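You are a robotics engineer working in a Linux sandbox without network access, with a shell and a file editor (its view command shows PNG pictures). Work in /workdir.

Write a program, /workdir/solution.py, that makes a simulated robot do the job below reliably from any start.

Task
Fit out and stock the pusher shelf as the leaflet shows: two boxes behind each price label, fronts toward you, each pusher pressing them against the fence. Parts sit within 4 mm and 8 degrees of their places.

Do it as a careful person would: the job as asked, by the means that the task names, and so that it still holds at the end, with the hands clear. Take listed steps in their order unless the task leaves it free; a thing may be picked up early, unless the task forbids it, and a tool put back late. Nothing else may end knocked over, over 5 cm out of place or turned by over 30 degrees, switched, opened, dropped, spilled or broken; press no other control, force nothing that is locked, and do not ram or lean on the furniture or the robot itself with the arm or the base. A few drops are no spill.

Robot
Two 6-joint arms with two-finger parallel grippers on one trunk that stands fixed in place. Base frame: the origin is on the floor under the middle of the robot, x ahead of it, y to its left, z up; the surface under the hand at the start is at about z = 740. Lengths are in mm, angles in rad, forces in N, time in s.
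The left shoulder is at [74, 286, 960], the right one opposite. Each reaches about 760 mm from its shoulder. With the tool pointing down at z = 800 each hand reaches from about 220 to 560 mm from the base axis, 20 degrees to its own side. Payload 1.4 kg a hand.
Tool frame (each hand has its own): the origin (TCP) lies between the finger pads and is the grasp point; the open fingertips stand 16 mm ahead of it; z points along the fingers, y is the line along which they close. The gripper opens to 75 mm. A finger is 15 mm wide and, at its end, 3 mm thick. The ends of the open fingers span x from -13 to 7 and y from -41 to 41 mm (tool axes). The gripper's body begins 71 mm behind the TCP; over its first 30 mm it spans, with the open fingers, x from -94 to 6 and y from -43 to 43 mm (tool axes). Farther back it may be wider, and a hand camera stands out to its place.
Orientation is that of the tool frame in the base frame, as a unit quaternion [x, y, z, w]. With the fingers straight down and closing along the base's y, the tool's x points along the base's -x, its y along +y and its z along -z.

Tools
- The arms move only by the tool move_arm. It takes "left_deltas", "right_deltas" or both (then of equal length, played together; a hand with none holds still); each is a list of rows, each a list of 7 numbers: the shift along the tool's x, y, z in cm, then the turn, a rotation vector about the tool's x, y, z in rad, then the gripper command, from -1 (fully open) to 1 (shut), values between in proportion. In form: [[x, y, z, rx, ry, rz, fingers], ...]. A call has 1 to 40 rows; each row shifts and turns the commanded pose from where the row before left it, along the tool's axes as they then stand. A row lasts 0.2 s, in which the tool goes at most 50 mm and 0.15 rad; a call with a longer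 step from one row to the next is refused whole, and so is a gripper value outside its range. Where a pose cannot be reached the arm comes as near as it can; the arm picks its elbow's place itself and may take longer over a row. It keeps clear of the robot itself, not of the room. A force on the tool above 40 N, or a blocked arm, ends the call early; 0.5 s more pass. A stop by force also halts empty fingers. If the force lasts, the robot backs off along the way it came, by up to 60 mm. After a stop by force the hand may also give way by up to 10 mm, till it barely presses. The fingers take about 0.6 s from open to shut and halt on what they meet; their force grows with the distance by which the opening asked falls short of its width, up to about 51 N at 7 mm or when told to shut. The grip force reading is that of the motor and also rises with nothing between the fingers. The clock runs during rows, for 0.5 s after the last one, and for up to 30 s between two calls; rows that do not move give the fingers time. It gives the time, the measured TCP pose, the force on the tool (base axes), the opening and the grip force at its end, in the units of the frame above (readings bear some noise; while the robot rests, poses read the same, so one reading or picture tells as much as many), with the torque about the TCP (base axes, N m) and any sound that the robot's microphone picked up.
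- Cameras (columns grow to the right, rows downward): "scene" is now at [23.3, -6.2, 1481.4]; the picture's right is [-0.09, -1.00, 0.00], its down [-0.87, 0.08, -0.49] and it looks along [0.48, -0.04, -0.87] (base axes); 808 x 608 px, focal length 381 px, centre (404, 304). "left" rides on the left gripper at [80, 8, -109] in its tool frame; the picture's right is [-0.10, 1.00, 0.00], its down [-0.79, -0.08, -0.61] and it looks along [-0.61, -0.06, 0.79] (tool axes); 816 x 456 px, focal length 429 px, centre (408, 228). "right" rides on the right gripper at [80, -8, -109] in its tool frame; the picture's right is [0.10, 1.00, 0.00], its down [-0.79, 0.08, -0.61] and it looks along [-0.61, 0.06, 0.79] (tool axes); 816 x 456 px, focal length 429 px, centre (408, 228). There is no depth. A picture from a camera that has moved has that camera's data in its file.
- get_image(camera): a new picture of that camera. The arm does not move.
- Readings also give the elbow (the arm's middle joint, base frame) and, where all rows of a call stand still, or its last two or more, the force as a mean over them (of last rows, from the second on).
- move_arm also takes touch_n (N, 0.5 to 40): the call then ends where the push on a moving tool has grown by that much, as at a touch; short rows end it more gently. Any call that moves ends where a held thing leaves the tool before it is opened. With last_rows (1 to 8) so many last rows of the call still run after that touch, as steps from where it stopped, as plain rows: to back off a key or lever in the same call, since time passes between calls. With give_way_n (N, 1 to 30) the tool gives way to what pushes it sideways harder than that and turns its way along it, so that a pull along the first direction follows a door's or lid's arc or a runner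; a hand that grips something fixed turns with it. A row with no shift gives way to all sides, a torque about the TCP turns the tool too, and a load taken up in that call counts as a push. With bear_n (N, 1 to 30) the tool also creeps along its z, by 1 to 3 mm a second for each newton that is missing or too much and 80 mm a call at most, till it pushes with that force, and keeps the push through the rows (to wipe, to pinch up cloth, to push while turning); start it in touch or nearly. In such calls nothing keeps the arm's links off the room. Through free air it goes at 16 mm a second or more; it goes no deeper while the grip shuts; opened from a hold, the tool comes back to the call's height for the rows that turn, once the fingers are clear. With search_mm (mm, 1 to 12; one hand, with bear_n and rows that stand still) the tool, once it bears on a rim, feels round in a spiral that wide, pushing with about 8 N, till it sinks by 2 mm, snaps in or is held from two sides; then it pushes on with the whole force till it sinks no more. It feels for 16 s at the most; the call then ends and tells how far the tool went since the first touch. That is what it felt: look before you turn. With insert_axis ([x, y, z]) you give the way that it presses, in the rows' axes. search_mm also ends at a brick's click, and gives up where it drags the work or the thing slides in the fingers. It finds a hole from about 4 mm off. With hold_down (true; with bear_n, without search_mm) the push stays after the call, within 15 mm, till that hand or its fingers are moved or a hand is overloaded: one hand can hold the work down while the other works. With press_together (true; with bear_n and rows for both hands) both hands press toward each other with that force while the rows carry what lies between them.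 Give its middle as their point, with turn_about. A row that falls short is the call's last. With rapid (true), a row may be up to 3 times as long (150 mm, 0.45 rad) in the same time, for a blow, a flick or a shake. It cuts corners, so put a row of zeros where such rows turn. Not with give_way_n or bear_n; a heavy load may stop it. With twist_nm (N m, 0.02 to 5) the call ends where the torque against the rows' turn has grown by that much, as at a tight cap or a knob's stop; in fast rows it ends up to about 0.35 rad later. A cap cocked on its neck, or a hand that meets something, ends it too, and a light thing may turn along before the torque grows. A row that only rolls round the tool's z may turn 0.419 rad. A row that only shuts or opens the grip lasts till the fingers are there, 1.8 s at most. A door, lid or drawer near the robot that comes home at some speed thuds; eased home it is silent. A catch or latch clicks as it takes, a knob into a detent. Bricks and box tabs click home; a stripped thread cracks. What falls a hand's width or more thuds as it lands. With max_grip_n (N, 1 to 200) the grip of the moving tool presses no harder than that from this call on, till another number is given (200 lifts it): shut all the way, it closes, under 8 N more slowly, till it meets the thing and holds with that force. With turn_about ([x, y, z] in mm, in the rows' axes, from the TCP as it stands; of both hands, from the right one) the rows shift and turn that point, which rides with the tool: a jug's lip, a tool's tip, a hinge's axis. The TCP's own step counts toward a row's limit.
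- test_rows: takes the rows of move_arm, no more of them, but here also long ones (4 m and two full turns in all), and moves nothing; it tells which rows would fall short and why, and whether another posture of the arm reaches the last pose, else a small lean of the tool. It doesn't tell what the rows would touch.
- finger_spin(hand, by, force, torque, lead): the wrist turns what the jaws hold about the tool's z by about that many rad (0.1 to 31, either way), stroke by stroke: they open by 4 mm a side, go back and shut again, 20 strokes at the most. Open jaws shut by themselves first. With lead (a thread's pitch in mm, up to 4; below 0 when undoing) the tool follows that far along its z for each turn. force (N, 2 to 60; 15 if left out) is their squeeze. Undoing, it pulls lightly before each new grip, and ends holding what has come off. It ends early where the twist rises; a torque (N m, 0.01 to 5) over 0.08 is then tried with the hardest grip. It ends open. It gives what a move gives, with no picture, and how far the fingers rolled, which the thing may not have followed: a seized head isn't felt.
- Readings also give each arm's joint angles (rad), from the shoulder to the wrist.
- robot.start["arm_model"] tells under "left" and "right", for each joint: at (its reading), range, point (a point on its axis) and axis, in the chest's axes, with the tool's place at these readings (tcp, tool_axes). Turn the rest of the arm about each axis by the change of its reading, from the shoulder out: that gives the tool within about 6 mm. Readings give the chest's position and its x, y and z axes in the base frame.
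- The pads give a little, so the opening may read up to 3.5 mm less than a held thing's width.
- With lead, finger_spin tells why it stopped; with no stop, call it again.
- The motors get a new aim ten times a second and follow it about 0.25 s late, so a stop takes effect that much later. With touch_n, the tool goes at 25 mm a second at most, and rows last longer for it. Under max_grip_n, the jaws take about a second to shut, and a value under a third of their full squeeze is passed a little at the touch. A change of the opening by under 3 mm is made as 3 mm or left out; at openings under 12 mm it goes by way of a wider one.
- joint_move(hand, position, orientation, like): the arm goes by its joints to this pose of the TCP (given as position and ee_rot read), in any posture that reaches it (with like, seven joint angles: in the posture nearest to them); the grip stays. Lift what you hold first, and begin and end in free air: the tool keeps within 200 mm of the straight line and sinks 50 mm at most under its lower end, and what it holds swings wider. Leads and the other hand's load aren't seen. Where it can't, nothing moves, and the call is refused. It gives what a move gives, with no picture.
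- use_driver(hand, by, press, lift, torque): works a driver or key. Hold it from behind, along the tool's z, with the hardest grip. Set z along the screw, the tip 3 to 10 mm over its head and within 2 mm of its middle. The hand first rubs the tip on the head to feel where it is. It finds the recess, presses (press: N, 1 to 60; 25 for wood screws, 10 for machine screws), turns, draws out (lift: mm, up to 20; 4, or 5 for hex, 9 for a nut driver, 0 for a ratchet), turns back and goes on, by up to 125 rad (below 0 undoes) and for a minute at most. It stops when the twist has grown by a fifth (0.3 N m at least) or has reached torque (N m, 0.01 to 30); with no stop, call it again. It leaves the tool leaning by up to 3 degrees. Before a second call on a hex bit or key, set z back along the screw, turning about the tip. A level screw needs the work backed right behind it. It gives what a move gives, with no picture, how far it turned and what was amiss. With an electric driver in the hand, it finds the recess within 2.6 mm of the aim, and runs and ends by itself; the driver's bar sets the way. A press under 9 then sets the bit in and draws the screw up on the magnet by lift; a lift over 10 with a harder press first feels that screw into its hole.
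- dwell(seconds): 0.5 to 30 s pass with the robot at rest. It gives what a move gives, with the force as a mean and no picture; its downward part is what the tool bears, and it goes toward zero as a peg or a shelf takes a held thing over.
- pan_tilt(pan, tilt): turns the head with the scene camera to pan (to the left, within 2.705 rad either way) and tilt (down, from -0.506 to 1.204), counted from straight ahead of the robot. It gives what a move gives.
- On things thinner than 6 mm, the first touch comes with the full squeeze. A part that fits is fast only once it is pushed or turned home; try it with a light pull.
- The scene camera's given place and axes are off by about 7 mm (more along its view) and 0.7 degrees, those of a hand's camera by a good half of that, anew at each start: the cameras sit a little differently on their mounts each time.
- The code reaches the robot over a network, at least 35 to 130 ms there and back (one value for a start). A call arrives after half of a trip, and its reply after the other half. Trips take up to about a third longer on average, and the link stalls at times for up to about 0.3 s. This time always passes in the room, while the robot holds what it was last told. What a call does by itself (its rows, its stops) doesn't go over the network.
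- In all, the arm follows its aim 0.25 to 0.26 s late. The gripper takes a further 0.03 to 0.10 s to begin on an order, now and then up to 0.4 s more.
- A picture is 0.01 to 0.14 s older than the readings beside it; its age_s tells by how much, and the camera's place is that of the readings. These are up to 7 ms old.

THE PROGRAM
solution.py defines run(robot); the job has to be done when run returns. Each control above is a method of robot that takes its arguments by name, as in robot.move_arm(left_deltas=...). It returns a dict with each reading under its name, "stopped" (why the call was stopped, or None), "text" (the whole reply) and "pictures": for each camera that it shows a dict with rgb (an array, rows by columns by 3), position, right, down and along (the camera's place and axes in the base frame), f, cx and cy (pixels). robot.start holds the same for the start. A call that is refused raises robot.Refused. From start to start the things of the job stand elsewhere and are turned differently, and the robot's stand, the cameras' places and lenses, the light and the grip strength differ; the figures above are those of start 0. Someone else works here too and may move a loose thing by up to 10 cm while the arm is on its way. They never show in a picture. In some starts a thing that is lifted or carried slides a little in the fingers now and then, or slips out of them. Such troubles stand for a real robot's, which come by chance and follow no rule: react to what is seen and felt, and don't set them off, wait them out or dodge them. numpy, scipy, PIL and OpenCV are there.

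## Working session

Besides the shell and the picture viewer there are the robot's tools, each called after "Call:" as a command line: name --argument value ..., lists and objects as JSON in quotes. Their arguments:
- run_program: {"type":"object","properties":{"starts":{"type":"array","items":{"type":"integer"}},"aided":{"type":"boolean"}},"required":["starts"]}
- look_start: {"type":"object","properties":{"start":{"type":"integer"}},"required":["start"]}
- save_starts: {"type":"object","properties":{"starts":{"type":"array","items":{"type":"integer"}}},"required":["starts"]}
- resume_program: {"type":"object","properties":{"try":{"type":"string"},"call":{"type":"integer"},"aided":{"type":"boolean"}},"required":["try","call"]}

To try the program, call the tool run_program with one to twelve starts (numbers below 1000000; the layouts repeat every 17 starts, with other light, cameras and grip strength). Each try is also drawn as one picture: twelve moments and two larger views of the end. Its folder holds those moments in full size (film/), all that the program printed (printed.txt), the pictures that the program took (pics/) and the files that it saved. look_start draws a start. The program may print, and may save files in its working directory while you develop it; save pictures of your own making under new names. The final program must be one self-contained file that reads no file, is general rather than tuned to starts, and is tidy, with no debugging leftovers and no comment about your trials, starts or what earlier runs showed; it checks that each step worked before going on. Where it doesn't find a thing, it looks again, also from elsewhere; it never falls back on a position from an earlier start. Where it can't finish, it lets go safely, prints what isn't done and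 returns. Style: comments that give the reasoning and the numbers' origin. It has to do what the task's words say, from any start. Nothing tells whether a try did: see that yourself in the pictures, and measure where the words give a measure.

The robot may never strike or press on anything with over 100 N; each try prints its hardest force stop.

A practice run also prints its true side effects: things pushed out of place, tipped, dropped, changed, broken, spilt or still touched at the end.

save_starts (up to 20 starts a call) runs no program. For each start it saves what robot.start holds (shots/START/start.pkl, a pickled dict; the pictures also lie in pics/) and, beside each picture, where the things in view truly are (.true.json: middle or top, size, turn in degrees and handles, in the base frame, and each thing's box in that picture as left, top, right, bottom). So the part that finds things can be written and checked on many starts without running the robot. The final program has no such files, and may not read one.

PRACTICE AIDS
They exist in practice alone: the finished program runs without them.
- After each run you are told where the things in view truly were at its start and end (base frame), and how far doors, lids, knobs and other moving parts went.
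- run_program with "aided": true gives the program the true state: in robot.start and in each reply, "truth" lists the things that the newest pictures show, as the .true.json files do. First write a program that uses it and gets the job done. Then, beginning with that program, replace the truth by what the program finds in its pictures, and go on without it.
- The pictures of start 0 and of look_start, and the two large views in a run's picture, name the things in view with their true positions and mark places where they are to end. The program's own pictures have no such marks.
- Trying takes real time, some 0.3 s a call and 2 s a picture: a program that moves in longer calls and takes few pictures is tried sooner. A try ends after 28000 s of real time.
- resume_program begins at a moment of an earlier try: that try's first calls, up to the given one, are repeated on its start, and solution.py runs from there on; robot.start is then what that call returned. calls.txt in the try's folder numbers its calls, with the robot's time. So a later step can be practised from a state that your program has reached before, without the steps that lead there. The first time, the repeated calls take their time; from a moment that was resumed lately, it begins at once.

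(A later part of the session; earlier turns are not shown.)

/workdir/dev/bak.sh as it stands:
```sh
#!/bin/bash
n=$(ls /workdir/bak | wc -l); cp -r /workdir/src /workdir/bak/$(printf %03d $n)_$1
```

```bash
cd /workdir && wc -l src/*.py solution.py && ls && cat dev/build.sh && ls dev
```

```text
   149 src/a_geometry.py
   131 src/b_shapes.py
   288 src/c_vision.py
   248 src/d_arm.py
   371 src/e_planning.py
   283 src/f_finding.py
   558 src/g_job.py
  2174 solution.py
  4202 total
bak
dev
pics
runs
shots
solution.py
src
start0
#!/bin/bash
# usage: build.sh [extra files]  -> solution.py ; always refreshes dev/lib.py
cd /workdir
cat src/[a-z]_*.py > dev/lib.py
if [ -n "$1" ]; then cat dev/lib.py dev/dbg.py "$@" > solution.py; else cp dev/lib.py solution.py; fi
python3 -m py_compile solution.py && rm -rf __pycache__
aided.py
ba.py
ba1.py
ba2.py
ba3.py
ba4.py
ba5.py
ba6.py
bak.sh
base0.py
base1.py
build.sh
collect.py
data.py
dbg.py
e1.py
e2.py
e3.py
e4.py
e5.py
ed.py
far.py
findtest.py
heldtest.py
inhand0.py
ins.py
kin.py
layouts.py
lib.py
log.py
looks.py
mont.py
pics.sh
plan.py
plansim.py
ps.sh
range.sh
reltest.py
seat0.py
sidetest.py
slants.py
slides.sh
vis0.py
zoom.py
```

```bash
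cd /workdir && dev/bak.sh r023 && dev/build.sh dev/log.py && echo ok
```

```text
ok
```

Call:
run_program --starts '[59,61,62,65,67,68,69,71,73,75]' --aided true

```text
start 59: the program ran to its end; ended at 1196 s after 799 calls; force stops 0; side effects: none; picture: runs/023_start59/film.png
truly, at the start (base frame, mm): shelf divider middle [410.0, -288.0, 773.0], turned -76.0 degrees; shelf divider middle [415.0, -355.0, 773.0], turned -83.0 degrees; shelf divider middle [385.0, -421.0, 773.0], turned -95.0 degrees; shelf divider middle [524.0, -506.0, 773.0], turned -95.0 degrees; front fence middle [311.0, -70.0, 763.0], turned -95.0 degrees; rose soap box middle [269.0, 175.0, 781.0], turned 18.0 degrees; rose soap box middle [439.0, 220.0, 781.0], turned -82.0 degrees; tea soap box middle [370.0, 235.0, 781.0], turned -88.0 degrees; tea soap box middle [552.0, 225.0, 781.0], turned 29.0 degrees; plaster box middle [297.0, 292.0, 785.0], turned -67.0 degrees; plaster box middle [531.0, 331.0, 785.0], turned 66.0 degrees; price strip middle [263.0, -75.0, 755.0], turned -92.0 degrees; left pusher middle [406.0, 50.0, 788.0], slid to -0.0 (shut 0.0, open 135.0); right pusher middle [406.0, -176.0, 788.0], slid to -0.0 (shut 0.0, open 135.0); middle pusher middle [406.0, -76.0, 788.0], slid to -0.0 (shut 0.0, open 135.0)
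truly, at the end (base frame, mm): shelf divider middle [480.0, -213.0, 783.0], turned -90.0 degrees; shelf divider middle [480.0, -13.0, 783.0], turned -90.0 degrees; shelf divider middle [480.0, -139.0, 783.0], turned -90.0 degrees; shelf divider middle [480.0, 113.0, 783.0], turned -90.0 degrees; front fence middle [386.0, -51.0, 773.0], turned -90.0 degrees; rose soap box middle [410.0, 50.0, 803.0], turned -90.0 degrees; rose soap box middle [452.0, 48.0, 803.0], turned -90.0 degrees; tea soap box middle [451.0, -74.0, 803.0], turned -90.0 degrees; tea soap box middle [409.0, -73.0, 803.0], turned -90.0 degrees; plaster box middle [448.0, -175.0, 807.0], turned -90.0 degrees; plaster box middle [408.0, -174.0, 807.0], turned -90.0 degrees; price strip middle [365.0, -50.0, 765.0], turned -90.0 degrees
truly, parts that move: left pusher slides from 0 (shut) to 135 (open) mm: -0 at the start, -0 to 135 on the way, 76.5 at the end; right pusher slides from 0 (shut) to 135 (open) mm: -0 at the start, -0 to 135 on the way, 72.4 at the end; middle pusher slides from 0 (shut) to 135 (open) mm: -0 at the start, -0 to 135 on the way, 76.5 at the end
front tea box: the tea is not where it was
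The shelf is fitted out and stocked.
real 1391 cpu 254 calls 799

start 61: the program ran to its end; ended at 1327 s after 872 calls; force stops 0; side effects: none; picture: runs/023_start61/film.png
truly, at the start (base frame, mm): shelf divider middle [469.0, -314.0, 773.0], turned -94.0 degrees; shelf divider middle [527.0, -397.0, 773.0], turned -72.0 degrees; shelf divider middle [494.0, -476.0, 773.0], turned -88.0 degrees; shelf divider middle [559.0, -563.0, 773.0], turned -70.0 degrees; front fence middle [406.0, -99.0, 763.0], turned -82.0 degrees; rose soap box middle [378.0, 149.0, 781.0], turned -106.0 degrees; rose soap box middle [552.0, 197.0, 781.0], turned -80.0 degrees; tea soap box middle [469.0, 182.0, 781.0], turned -94.0 degrees; tea soap box middle [651.0, 233.0, 781.0], turned 94.0 degrees; plaster box middle [469.0, 351.0, 785.0], turned 169.0 degrees; plaster box middle [562.0, 340.0, 785.0], turned -98.0 degrees; price strip middle [325.0, -217.0, 755.0], turned 88.0 degrees; middle pusher middle [506.0, -126.0, 788.0], slid to -0.0 (shut 0.0, open 135.0); right pusher middle [506.0, -226.0, 788.0], slid to -0.0 (shut 0.0, open 135.0); left pusher middle [506.0, 0.0, 788.0], slid to -0.0 (shut 0.0, open 135.0)
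truly, at the end (base frame, mm): shelf divider middle [580.0, -189.0, 783.0], turned -90.0 degrees; shelf divider middle [580.0, 63.0, 783.0], turned -90.0 degrees; shelf divider middle [580.0, -64.0, 783.0], turned -90.0 degrees; shelf divider middle [580.0, -263.0, 783.0], turned -90.0 degrees; front fence middle [486.0, -101.0, 773.0], turned -90.0 degrees; rose soap box middle [509.0, -2.0, 803.0], turned -90.0 degrees; rose soap box middle [552.0, 2.0, 803.0], turned -90.0 degrees; tea soap box middle [509.0, -125.0, 803.0], turned 90.0 degrees; tea soap box middle [551.0, -126.0, 803.0], turned -90.0 degrees; plaster box middle [508.0, -226.0, 807.0], turned -90.0 degrees; plaster box middle [548.0, -224.0, 807.0], turned -90.0 degrees; price strip middle [465.0, -100.0, 765.0], turned -90.0 degrees
truly, parts that move: middle pusher slides from 0 (shut) to 135 (open) mm: -0 at the start, -0 to 135 on the way, 76.5 at the end; right pusher slides from 0 (shut) to 135 (open) mm: -0 at the start, -0 to 135 on the way, 72.4 at the end; left pusher slides from 0 (shut) to 135 (open) mm: -0 at the start, -0 to 134.9 on the way, 76.5 at the end
front tea box: the tea is not where it was
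front plaster box: stopped in row 4 (left hand): the held thing left the tool; the commanded pose is now the measured one
front plaster box: the plaster has slipped out of the fingers
The shelf is fitted out and stocked.
real 1529 cpu 297 calls 872

start 62: the program ran to its end; ended at 1420 s after 979 calls; force stops 0; side effects: none; picture: runs/023_start62/film.png
truly, at the start (base frame, mm): shelf divider middle [460.0, -208.0, 773.0], turned -92.0 degrees; shelf divider middle [495.0, -247.0, 773.0], turned -93.0 degrees; shelf divider middle [451.0, -305.0, 773.0], turned -102.0 degrees; shelf divider middle [505.0, -381.0, 773.0], turned -99.0 degrees; front fence middle [407.0, 22.0, 763.0], turned -85.0 degrees; rose soap box middle [364.0, 312.0, 781.0], turned -105.0 degrees; rose soap box middle [548.0, 319.0, 781.0], turned -96.0 degrees; tea soap box middle [455.0, 322.0, 781.0], turned -75.0 degrees; tea soap box middle [668.0, 318.0, 781.0], turned -13.0 degrees; plaster box middle [365.0, 475.0, 785.0], turned -60.0 degrees; plaster box middle [534.0, 455.0, 785.0], turned -63.0 degrees; price strip middle [332.0, 39.0, 755.0], turned -91.0 degrees; left pusher middle [506.0, 150.0, 788.0], slid to -0.0 (shut 0.0, open 135.0); middle pusher middle [506.0, 24.0, 788.0], slid to -0.0 (shut 0.0, open 135.0); right pusher middle [506.0, -76.0, 788.0], slid to -0.0 (shut 0.0, open 135.0)
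truly, at the end (base frame, mm): shelf divider middle [580.0, -113.0, 783.0], turned -90.0 degrees; shelf divider middle [580.0, 87.0, 783.0], turned 90.0 degrees; shelf divider middle [580.0, 213.0, 783.0], turned 90.0 degrees; shelf divider middle [580.0, -39.0, 783.0], turned -90.0 degrees; front fence middle [486.0, 50.0, 773.0], turned -90.0 degrees; rose soap box middle [552.0, 153.0, 803.0], turned -90.0 degrees; rose soap box middle [509.0, 151.0, 803.0], turned -90.0 degrees; tea soap box middle [509.0, 26.0, 803.0], turned -90.0 degrees; tea soap box middle [552.0, 26.0, 803.0], turned -90.0 degrees; plaster box middle [548.0, -74.0, 807.0], turned -90.0 degrees; plaster box middle [508.0, -74.0, 807.0], turned -90.0 degrees; price strip middle [465.0, 49.0, 765.0], turned -90.0 degrees
truly, parts that move: left pusher slides from 0 (shut) to 135 (open) mm: -0 at the start, -0 to 134.6 on the way, 76.5 at the end; middle pusher slides from 0 (shut) to 135 (open) mm: -0 at the start, -0 to 134.6 on the way, 76.5 at the end; right pusher slides from 0 (shut) to 135 (open) mm: -0 at the start, -0 to 134.9 on the way, 72.4 at the end
fence: the fence did not find its way in
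front plaster box: the plaster has swung round in the fingers
The shelf is fitted out and stocked.
real 1571 cpu 304 calls 979

start 65: the program ran to its end; ended at 1457 s after 1005 calls; force stops 0; side effects: none; picture: runs/023_start65/film.png
truly, at the start (base frame, mm): shelf divider middle [436.0, -138.0, 773.0], turned -87.0 degrees; shelf divider middle [428.0, -197.0, 773.0], turned -76.0 degrees; shelf divider middle [395.0, -262.0, 773.0], turned -94.0 degrees; shelf divider middle [448.0, -340.0, 773.0], turned -114.0 degrees; front fence middle [367.0, 89.0, 763.0], turned -94.0 degrees; rose soap box middle [356.0, 361.0, 781.0], turned -95.0 degrees; rose soap box middle [497.0, 391.0, 781.0], turned -86.0 degrees; tea soap box middle [420.0, 367.0, 781.0], turned -90.0 degrees; tea soap box middle [663.0, 441.0, 781.0], turned 104.0 degrees; plaster box middle [420.0, 527.0, 785.0], turned 150.0 degrees; plaster box middle [519.0, 520.0, 785.0], turned -117.0 degrees; price strip middle [286.0, 44.0, 755.0], turned 91.0 degrees; left pusher middle [456.0, 200.0, 788.0], slid to -0.0 (shut 0.0, open 135.0); right pusher middle [456.0, -26.0, 788.0], slid to -0.0 (shut 0.0, open 135.0); middle pusher middle [456.0, 74.0, 788.0], slid to -0.0 (shut 0.0, open 135.0)
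truly, at the end (base frame, mm): shelf divider middle [530.0, 263.0, 783.0], turned -90.0 degrees; shelf divider middle [530.0, -63.0, 783.0], turned -90.0 degrees; shelf divider middle [530.0, 137.0, 783.0], turned 90.0 degrees; shelf divider middle [530.0, 11.0, 783.0], turned -90.0 degrees; front fence middle [436.0, 100.0, 773.0], turned -90.0 degrees; rose soap box middle [502.0, 201.0, 803.0], turned -90.0 degrees; rose soap box middle [459.0, 198.0, 803.0], turned -90.0 degrees; tea soap box middle [459.0, 71.0, 803.0], turned -90.0 degrees; tea soap box middle [501.0, 72.0, 803.0], turned -90.0 degrees; plaster box middle [458.0, -27.0, 807.0], turned -90.0 degrees; plaster box middle [498.0, -25.0, 807.0], turned -90.0 degrees; price strip middle [415.0, 99.0, 765.0], turned -90.0 degrees
truly, parts that move: left pusher slides from 0 (shut) to 135 (open) mm: -0 at the start, -0 to 135 on the way, 76.5 at the end; right pusher slides from 0 (shut) to 135 (open) mm: -0 at the start, -0 to 135 on the way, 72.4 at the end; middle pusher slides from 0 (shut) to 135 (open) mm: -0 at the start, -0 to 135 on the way, 76.5 at the end
divider 1: the fingers met something
divider 4: the divider did not go down
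release the tea pusher: the boxes have not moved up to the fence
The shelf is fitted out and stocked.
real 1580 cpu 311 calls 1005

start 67: the program ran to its end; ended at 1294 s after 878 calls; force stops 0; side effects: none; picture: runs/023_start67/film.png
truly, at the start (base frame, mm): shelf divider middle [557.0, -300.0, 773.0], turned -90.0 degrees; shelf divider middle [523.0, -355.0, 773.0], turned -105.0 degrees; shelf divider middle [577.0, -470.0, 773.0], turned -98.0 degrees; front fence middle [422.0, 17.0, 763.0], turned -90.0 degrees; rose soap box middle [372.0, 252.0, 781.0], turned -86.0 degrees; rose soap box middle [540.0, 315.0, 781.0], turned -89.0 degrees; tea soap box middle [459.0, 282.0, 781.0], turned 66.0 degrees; tea soap box middle [715.0, 287.0, 781.0], turned 87.0 degrees; plaster box middle [460.0, 452.0, 785.0], turned -124.0 degrees; plaster box middle [619.0, 385.0, 785.0], turned -122.0 degrees; price strip middle [362.0, -164.0, 755.0], turned -80.0 degrees; right pusher middle [506.0, -126.0, 788.0], slid to -0.0 (shut 0.0, open 135.0); middle pusher middle [506.0, -26.0, 788.0], slid to -0.0 (shut 0.0, open 135.0); left pusher middle [506.0, 100.0, 788.0], slid to -0.0 (shut 0.0, open 135.0)
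truly, at the end (base frame, mm): shelf divider middle [580.0, -163.0, 783.0], turned -90.0 degrees; shelf divider middle [580.0, -89.0, 783.0], turned -90.0 degrees; shelf divider middle [580.0, 163.0, 783.0], turned 90.0 degrees; shelf divider middle [580.0, 37.0, 783.0], turned -90.0 degrees; front fence middle [486.0, 0.0, 773.0], turned -90.0 degrees; rose soap box middle [509.0, 100.0, 803.0], turned -90.0 degrees; rose soap box middle [552.0, 102.0, 803.0], turned -90.0 degrees; tea soap box middle [509.0, -24.0, 803.0], turned -90.0 degrees; tea soap box middle [551.0, -29.0, 803.0], turned -90.0 degrees; plaster box middle [508.0, -129.0, 807.0], turned -90.0 degrees; plaster box middle [548.0, -126.0, 807.0], turned -90.0 degrees; price strip middle [465.0, 1.0, 765.0], turned -90.0 degrees
truly, parts that move: right pusher slides from 0 (shut) to 135 (open) mm: -0 at the start, -0 to 134.9 on the way, 72.4 at the end; middle pusher slides from 0 (shut) to 135 (open) mm: -0 at the start, -0 to 135 on the way, 76.5 at the end; left pusher slides from 0 (shut) to 135 (open) mm: -0 at the start, -0 to 135 on the way, 76.5 at the end
The shelf is fitted out and stocked.
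real 1485 cpu 274 calls 878

start 68: the program ran to its end; ended at 1253 s after 867 calls; force stops 0; side effects: none; picture: runs/023_start68/film.png
truly, at the start (base frame, mm): shelf divider middle [461.0, -290.0, 773.0], turned -95.0 degrees; shelf divider middle [360.0, -353.0, 773.0], turned -80.0 degrees; shelf divider middle [430.0, -412.0, 773.0], turned -87.0 degrees; shelf divider middle [427.0, -508.0, 773.0], turned -80.0 degrees; front fence middle [381.0, -72.0, 763.0], turned -89.0 degrees; rose soap box middle [302.0, 168.0, 781.0], turned -88.0 degrees; rose soap box middle [491.0, 240.0, 781.0], turned -101.0 degrees; tea soap box middle [377.0, 250.0, 781.0], turned -82.0 degrees; tea soap box middle [641.0, 254.0, 781.0], turned 92.0 degrees; plaster box middle [431.0, 363.0, 785.0], turned -84.0 degrees; plaster box middle [555.0, 397.0, 785.0], turned -116.0 degrees; price strip middle [314.0, -143.0, 755.0], turned -95.0 degrees; right pusher middle [456.0, -176.0, 788.0], slid to -0.0 (shut 0.0, open 135.0); middle pusher middle [456.0, -76.0, 788.0], slid to -0.0 (shut 0.0, open 135.0); left pusher middle [456.0, 50.0, 788.0], slid to -0.0 (shut 0.0, open 135.0)
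truly, at the end (base frame, mm): shelf divider middle [530.0, -13.0, 783.0], turned -90.0 degrees; shelf divider middle [530.0, -214.0, 783.0], turned -90.0 degrees; shelf divider middle [530.0, -139.0, 783.0], turned -90.0 degrees; shelf divider middle [530.0, 113.0, 783.0], turned -90.0 degrees; front fence middle [436.0, -51.0, 773.0], turned -90.0 degrees; rose soap box middle [459.0, 48.0, 803.0], turned -90.0 degrees; rose soap box middle [502.0, 53.0, 803.0], turned -90.0 degrees; tea soap box middle [459.0, -78.0, 803.0], turned -90.0 degrees; tea soap box middle [501.0, -77.0, 803.0], turned -90.0 degrees; plaster box middle [458.0, -178.0, 807.0], turned -90.0 degrees; plaster box middle [498.0, -178.0, 807.0], turned -90.0 degrees; price strip middle [415.0, -50.0, 765.0], turned -90.0 degrees
truly, parts that move: right pusher slides from 0 (shut) to 135 (open) mm: -0 at the start, -0 to 135 on the way, 72.4 at the end; middle pusher slides from 0 (shut) to 135 (open) mm: -0 at the start, -0 to 135 on the way, 76.5 at the end; left pusher slides from 0 (shut) to 135 (open) mm: -0 at the start, -0 to 134.9 on the way, 76.5 at the end
release the plaster pusher: the boxes have not moved up to the fence
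release the plaster pusher: the boxes have not moved up to the fence
The shelf is fitted out and stocked.
real 1469 cpu 279 calls 867

start 69: the program ran to its end; ended at 1406 s after 935 calls; force stops 0; side effects: none; picture: runs/023_start69/film.png
truly, at the start (base frame, mm): shelf divider middle [525.0, -135.0, 773.0], turned -105.0 degrees; shelf divider middle [408.0, -242.0, 773.0], turned -68.0 degrees; shelf divider middle [585.0, -344.0, 773.0], turned -90.0 degrees; front fence middle [392.0, 151.0, 763.0], turned -87.0 degrees; rose soap box middle [369.0, 401.0, 781.0], turned -62.0 degrees; rose soap box middle [562.0, 401.0, 781.0], turned -89.0 degrees; tea soap box middle [470.0, 364.0, 781.0], turned -80.0 degrees; tea soap box middle [662.0, 416.0, 781.0], turned -60.0 degrees; plaster box middle [446.0, 546.0, 785.0], turned -114.0 degrees; plaster box middle [567.0, 565.0, 785.0], turned -87.0 degrees; price strip middle [334.0, 14.0, 755.0], turned 87.0 degrees; right pusher middle [506.0, -26.0, 788.0], slid to -0.0 (shut 0.0, open 135.0); middle pusher middle [506.0, 74.0, 788.0], slid to -0.0 (shut 0.0, open 135.0); left pusher middle [506.0, 200.0, 788.0], slid to -0.0 (shut 0.0, open 135.0)
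truly, at the end (base frame, mm): shelf divider middle [580.0, 263.0, 783.0], turned -90.0 degrees; shelf divider middle [580.0, 11.0, 783.0], turned -90.0 degrees; shelf divider middle [580.0, 137.0, 783.0], turned 90.0 degrees; shelf divider middle [580.0, -63.0, 783.0], turned -90.0 degrees; front fence middle [486.0, 99.0, 773.0], turned 90.0 degrees; rose soap box middle [509.0, 200.0, 803.0], turned -90.0 degrees; rose soap box middle [552.0, 200.0, 803.0], turned -90.0 degrees; tea soap box middle [509.0, 75.0, 803.0], turned -90.0 degrees; tea soap box middle [552.0, 77.0, 803.0], turned -90.0 degrees; plaster box middle [508.0, -24.0, 807.0], turned -90.0 degrees; plaster box middle [548.0, -25.0, 807.0], turned -90.0 degrees; price strip middle [465.0, 99.0, 765.0], turned -90.0 degrees
truly, parts that move: right pusher slides from 0 (shut) to 135 (open) mm: -0 at the start, -0 to 135 on the way, 72.4 at the end; middle pusher slides from 0 (shut) to 135 (open) mm: -0 at the start, -0 to 134.9 on the way, 76.5 at the end; left pusher slides from 0 (shut) to 135 (open) mm: -0 at the start, -0 to 135 on the way, 76.5 at the end
divider 3: the divider did not go down
The shelf is fitted out and stocked.
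real 1577 cpu 307 calls 935

start 71: the program ran to its end; ended at 1262 s after 869 calls; force stops 0; side effects: none; picture: runs/023_start71/film.png
truly, at the start (base frame, mm): shelf divider middle [545.0, -296.0, 773.0], turned -85.0 degrees; shelf divider middle [365.0, -318.0, 773.0], turned -98.0 degrees; shelf divider middle [412.0, -394.0, 773.0], turned -86.0 degrees; shelf divider middle [379.0, -481.0, 773.0], turned -80.0 degrees; front fence middle [351.0, -8.0, 763.0], turned -89.0 degrees; rose soap box middle [329.0, 241.0, 781.0], turned -94.0 degrees; rose soap box middle [525.0, 220.0, 781.0], turned -95.0 degrees; tea soap box middle [418.0, 240.0, 781.0], turned -114.0 degrees; tea soap box middle [657.0, 222.0, 781.0], turned -121.0 degrees; plaster box middle [411.0, 422.0, 785.0], turned -75.0 degrees; plaster box middle [530.0, 347.0, 785.0], turned 21.0 degrees; price strip middle [268.0, 162.0, 755.0], turned 90.0 degrees; right pusher middle [456.0, -176.0, 788.0], slid to -0.0 (shut 0.0, open 135.0); middle pusher middle [456.0, -76.0, 788.0], slid to -0.0 (shut 0.0, open 135.0); left pusher middle [456.0, 50.0, 788.0], slid to -0.0 (shut 0.0, open 135.0)
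truly, at the end (base frame, mm): shelf divider middle [530.0, -13.0, 783.0], turned -90.0 degrees; shelf divider middle [530.0, -213.0, 783.0], turned -90.0 degrees; shelf divider middle [530.0, -139.0, 783.0], turned -90.0 degrees; shelf divider middle [530.0, 113.0, 783.0], turned -90.0 degrees; front fence middle [436.0, -49.0, 773.0], turned -90.0 degrees; rose soap box middle [459.0, 48.0, 803.0], turned -90.0 degrees; rose soap box middle [502.0, 49.0, 803.0], turned -90.0 degrees; tea soap box middle [459.0, -78.0, 803.0], turned -90.0 degrees; tea soap box middle [501.0, -75.0, 803.0], turned -90.0 degrees; plaster box middle [458.0, -177.0, 807.0], turned -90.0 degrees; plaster box middle [498.0, -173.0, 807.0], turned -90.0 degrees; price strip middle [415.0, -49.0, 765.0], turned -90.0 degrees
truly, parts that move: right pusher slides from 0 (shut) to 135 (open) mm: -0 at the start, -0 to 135 on the way, 72.4 at the end; middle pusher slides from 0 (shut) to 135 (open) mm: -0 at the start, -0 to 135 on the way, 76.5 at the end; left pusher slides from 0 (shut) to 135 (open) mm: -0 at the start, -0 to 135 on the way, 76.5 at the end
front plaster box: stopped in row 7 (left hand): the held thing left the tool; the commanded pose is now the measured one
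front plaster box: the plaster has slipped out of the fingers
The shelf is fitted out and stocked.
real 1473 cpu 270 calls 869

start 73: the program ran to its end; ended at 1297 s after 860 calls; force stops 0; side effects: none; picture: runs/023_start73/film.png
truly, at the start (base frame, mm): shelf divider middle [566.0, -184.0, 773.0], turned -104.0 degrees; shelf divider middle [432.0, -254.0, 773.0], turned -97.0 degrees; shelf divider middle [526.0, -300.0, 773.0], turned -90.0 degrees; shelf divider middle [605.0, -410.0, 773.0], turned -96.0 degrees; front fence middle [384.0, -28.0, 763.0], turned -90.0 degrees; rose soap box middle [367.0, 363.0, 781.0], turned -85.0 degrees; rose soap box middle [559.0, 319.0, 781.0], turned 91.0 degrees; tea soap box middle [448.0, 318.0, 781.0], turned -93.0 degrees; tea soap box middle [670.0, 322.0, 781.0], turned -82.0 degrees; plaster box middle [437.0, 506.0, 785.0], turned -78.0 degrees; plaster box middle [631.0, 444.0, 785.0], turned -91.0 degrees; price strip middle [323.0, 117.0, 755.0], turned 84.0 degrees; right pusher middle [506.0, -76.0, 788.0], slid to -0.0 (shut 0.0, open 135.0); middle pusher middle [506.0, 24.0, 788.0], slid to -0.0 (shut 0.0, open 135.0); left pusher middle [506.0, 150.0, 788.0], slid to -0.0 (shut 0.0, open 135.0)
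truly, at the end (base frame, mm): shelf divider middle [580.0, -113.0, 783.0], turned -90.0 degrees; shelf divider middle [580.0, 213.0, 783.0], turned 90.0 degrees; shelf divider middle [580.0, -39.0, 783.0], turned -90.0 degrees; shelf divider middle [580.0, 87.0, 783.0], turned -90.0 degrees; front fence middle [486.0, 50.0, 773.0], turned -90.0 degrees; rose soap box middle [510.0, 152.0, 803.0], turned -90.0 degrees; rose soap box middle [552.0, 147.0, 803.0], turned -90.0 degrees; tea soap box middle [509.0, 24.0, 803.0], turned -90.0 degrees; tea soap box middle [552.0, 24.0, 803.0], turned -90.0 degrees; plaster box middle [508.0, -75.0, 807.0], turned -90.0 degrees; plaster box middle [548.0, -74.0, 807.0], turned -90.0 degrees; price strip middle [465.0, 50.0, 765.0], turned -90.0 degrees
truly, parts that move: right pusher slides from 0 (shut) to 135 (open) mm: -0 at the start, -0 to 135 on the way, 72.4 at the end; middle pusher slides from 0 (shut) to 135 (open) mm: -0 at the start, -0 to 135 on the way, 76.5 at the end; left pusher slides from 0 (shut) to 135 (open) mm: -0 at the start, -0 to 135 on the way, 76.5 at the end
The shelf is fitted out and stocked.
real 1507 cpu 283 calls 860

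start 75: the program ran to its end; ended at 2200 s after 1634 calls; force stops 0; side effects: none; picture: runs/023_start75/film.png
truly, at the start (base frame, mm): shelf divider middle [576.0, -231.0, 773.0], turned -79.0 degrees; shelf divider middle [571.0, -309.0, 773.0], turned -94.0 degrees; shelf divider middle [472.0, -359.0, 773.0], turned -92.0 degrees; shelf divider middle [530.0, -443.0, 773.0], turned -66.0 degrees; front fence middle [426.0, -33.0, 763.0], turned -92.0 degrees; rose soap box middle [359.0, 276.0, 781.0], turned -76.0 degrees; rose soap box middle [536.0, 297.0, 781.0], turned -83.0 degrees; tea soap box middle [445.0, 286.0, 781.0], turned -80.0 degrees; tea soap box middle [709.0, 312.0, 781.0], turned -117.0 degrees; plaster box middle [399.0, 421.0, 785.0], turned -89.0 degrees; plaster box middle [579.0, 429.0, 785.0], turned -95.0 degrees; price strip middle [337.0, -26.0, 755.0], turned 87.0 degrees; right pusher middle [506.0, -126.0, 788.0], slid to -0.0 (shut 0.0, open 135.0); middle pusher middle [506.0, -26.0, 788.0], slid to -0.0 (shut 0.0, open 135.0); left pusher middle [506.0, 100.0, 788.0], slid to -0.0 (shut 0.0, open 135.0)
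truly, at the end (base frame, mm): shelf divider middle [580.0, -163.0, 783.0], turned -90.0 degrees; shelf divider middle [580.0, -90.0, 783.0], turned -90.0 degrees; shelf divider middle [580.0, 163.0, 783.0], turned 90.0 degrees; shelf divider middle [580.0, 37.0, 783.0], turned -90.0 degrees; front fence middle [487.0, 3.0, 779.0], turned -90.0 degrees; rose soap box middle [376.0, 261.0, 781.0], turned -75.0 degrees; rose soap box middle [579.0, 97.0, 783.0], turned -90.0 degrees; tea soap box middle [514.0, -26.0, 803.0], turned -90.0 degrees; tea soap box middle [572.0, -29.0, 803.0], turned -90.0 degrees; plaster box middle [509.0, -128.0, 808.0], turned -91.0 degrees; plaster box middle [566.0, -126.0, 807.0], turned -90.0 degrees; price strip middle [465.0, 0.0, 765.0], turned -90.0 degrees
truly, parts that move: right pusher slides from 0 (shut) to 135 (open) mm: -0 at the start, -0 to 135 on the way, 134.5 at the end; middle pusher slides from 0 (shut) to 135 (open) mm: -0 at the start, -0 to 134.9 on the way, 134.5 at the end; left pusher slides from 0 (shut) to 135 (open) mm: -0 at the start, -0 to 135 on the way, 134.5 at the end
fence: the fingers missed
front rose box: the rose box did not go all the way down
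back tea box: the fingers met something
back rose box: stopped in row 10 (left hand): the arm was blocked; the commanded pose is now the measured one
back rose box: stopped in row 10 (left hand): the arm was blocked; the commanded pose is now the measured one
back rose box: stopped in row 8 (left hand): the arm was blocked; the commanded pose is now the measured one
back rose box: the rose box did not go all the way down
back rose box: stopped in row 9 (left hand): the arm was blocked; the commanded pose is now the measured one
back rose box: stopped in row 10 (left hand): the arm was blocked; the commanded pose is now the measured one
back rose box: stopped in row 7 (left hand): the arm was blocked; the commanded pose is now the measured one
back rose box: the rose box did not go all the way down
back rose box: stopped in row 11 (left hand): the arm was blocked; the commanded pose is now the measured one
back rose box: stopped in row 11 (left hand): the arm was blocked; the commanded pose is now the measured one
back rose box: stopped in row 10 (left hand): the arm was blocked; the commanded pose is now the measured one
back rose box: stopped in row 11 (left hand): the arm was blocked; the commanded pose is now the measured one
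Not done: back rose box, release the rose pusher, release the tea pusher, release the plaster pusher
real 2030 cpu 462 calls 1634
```

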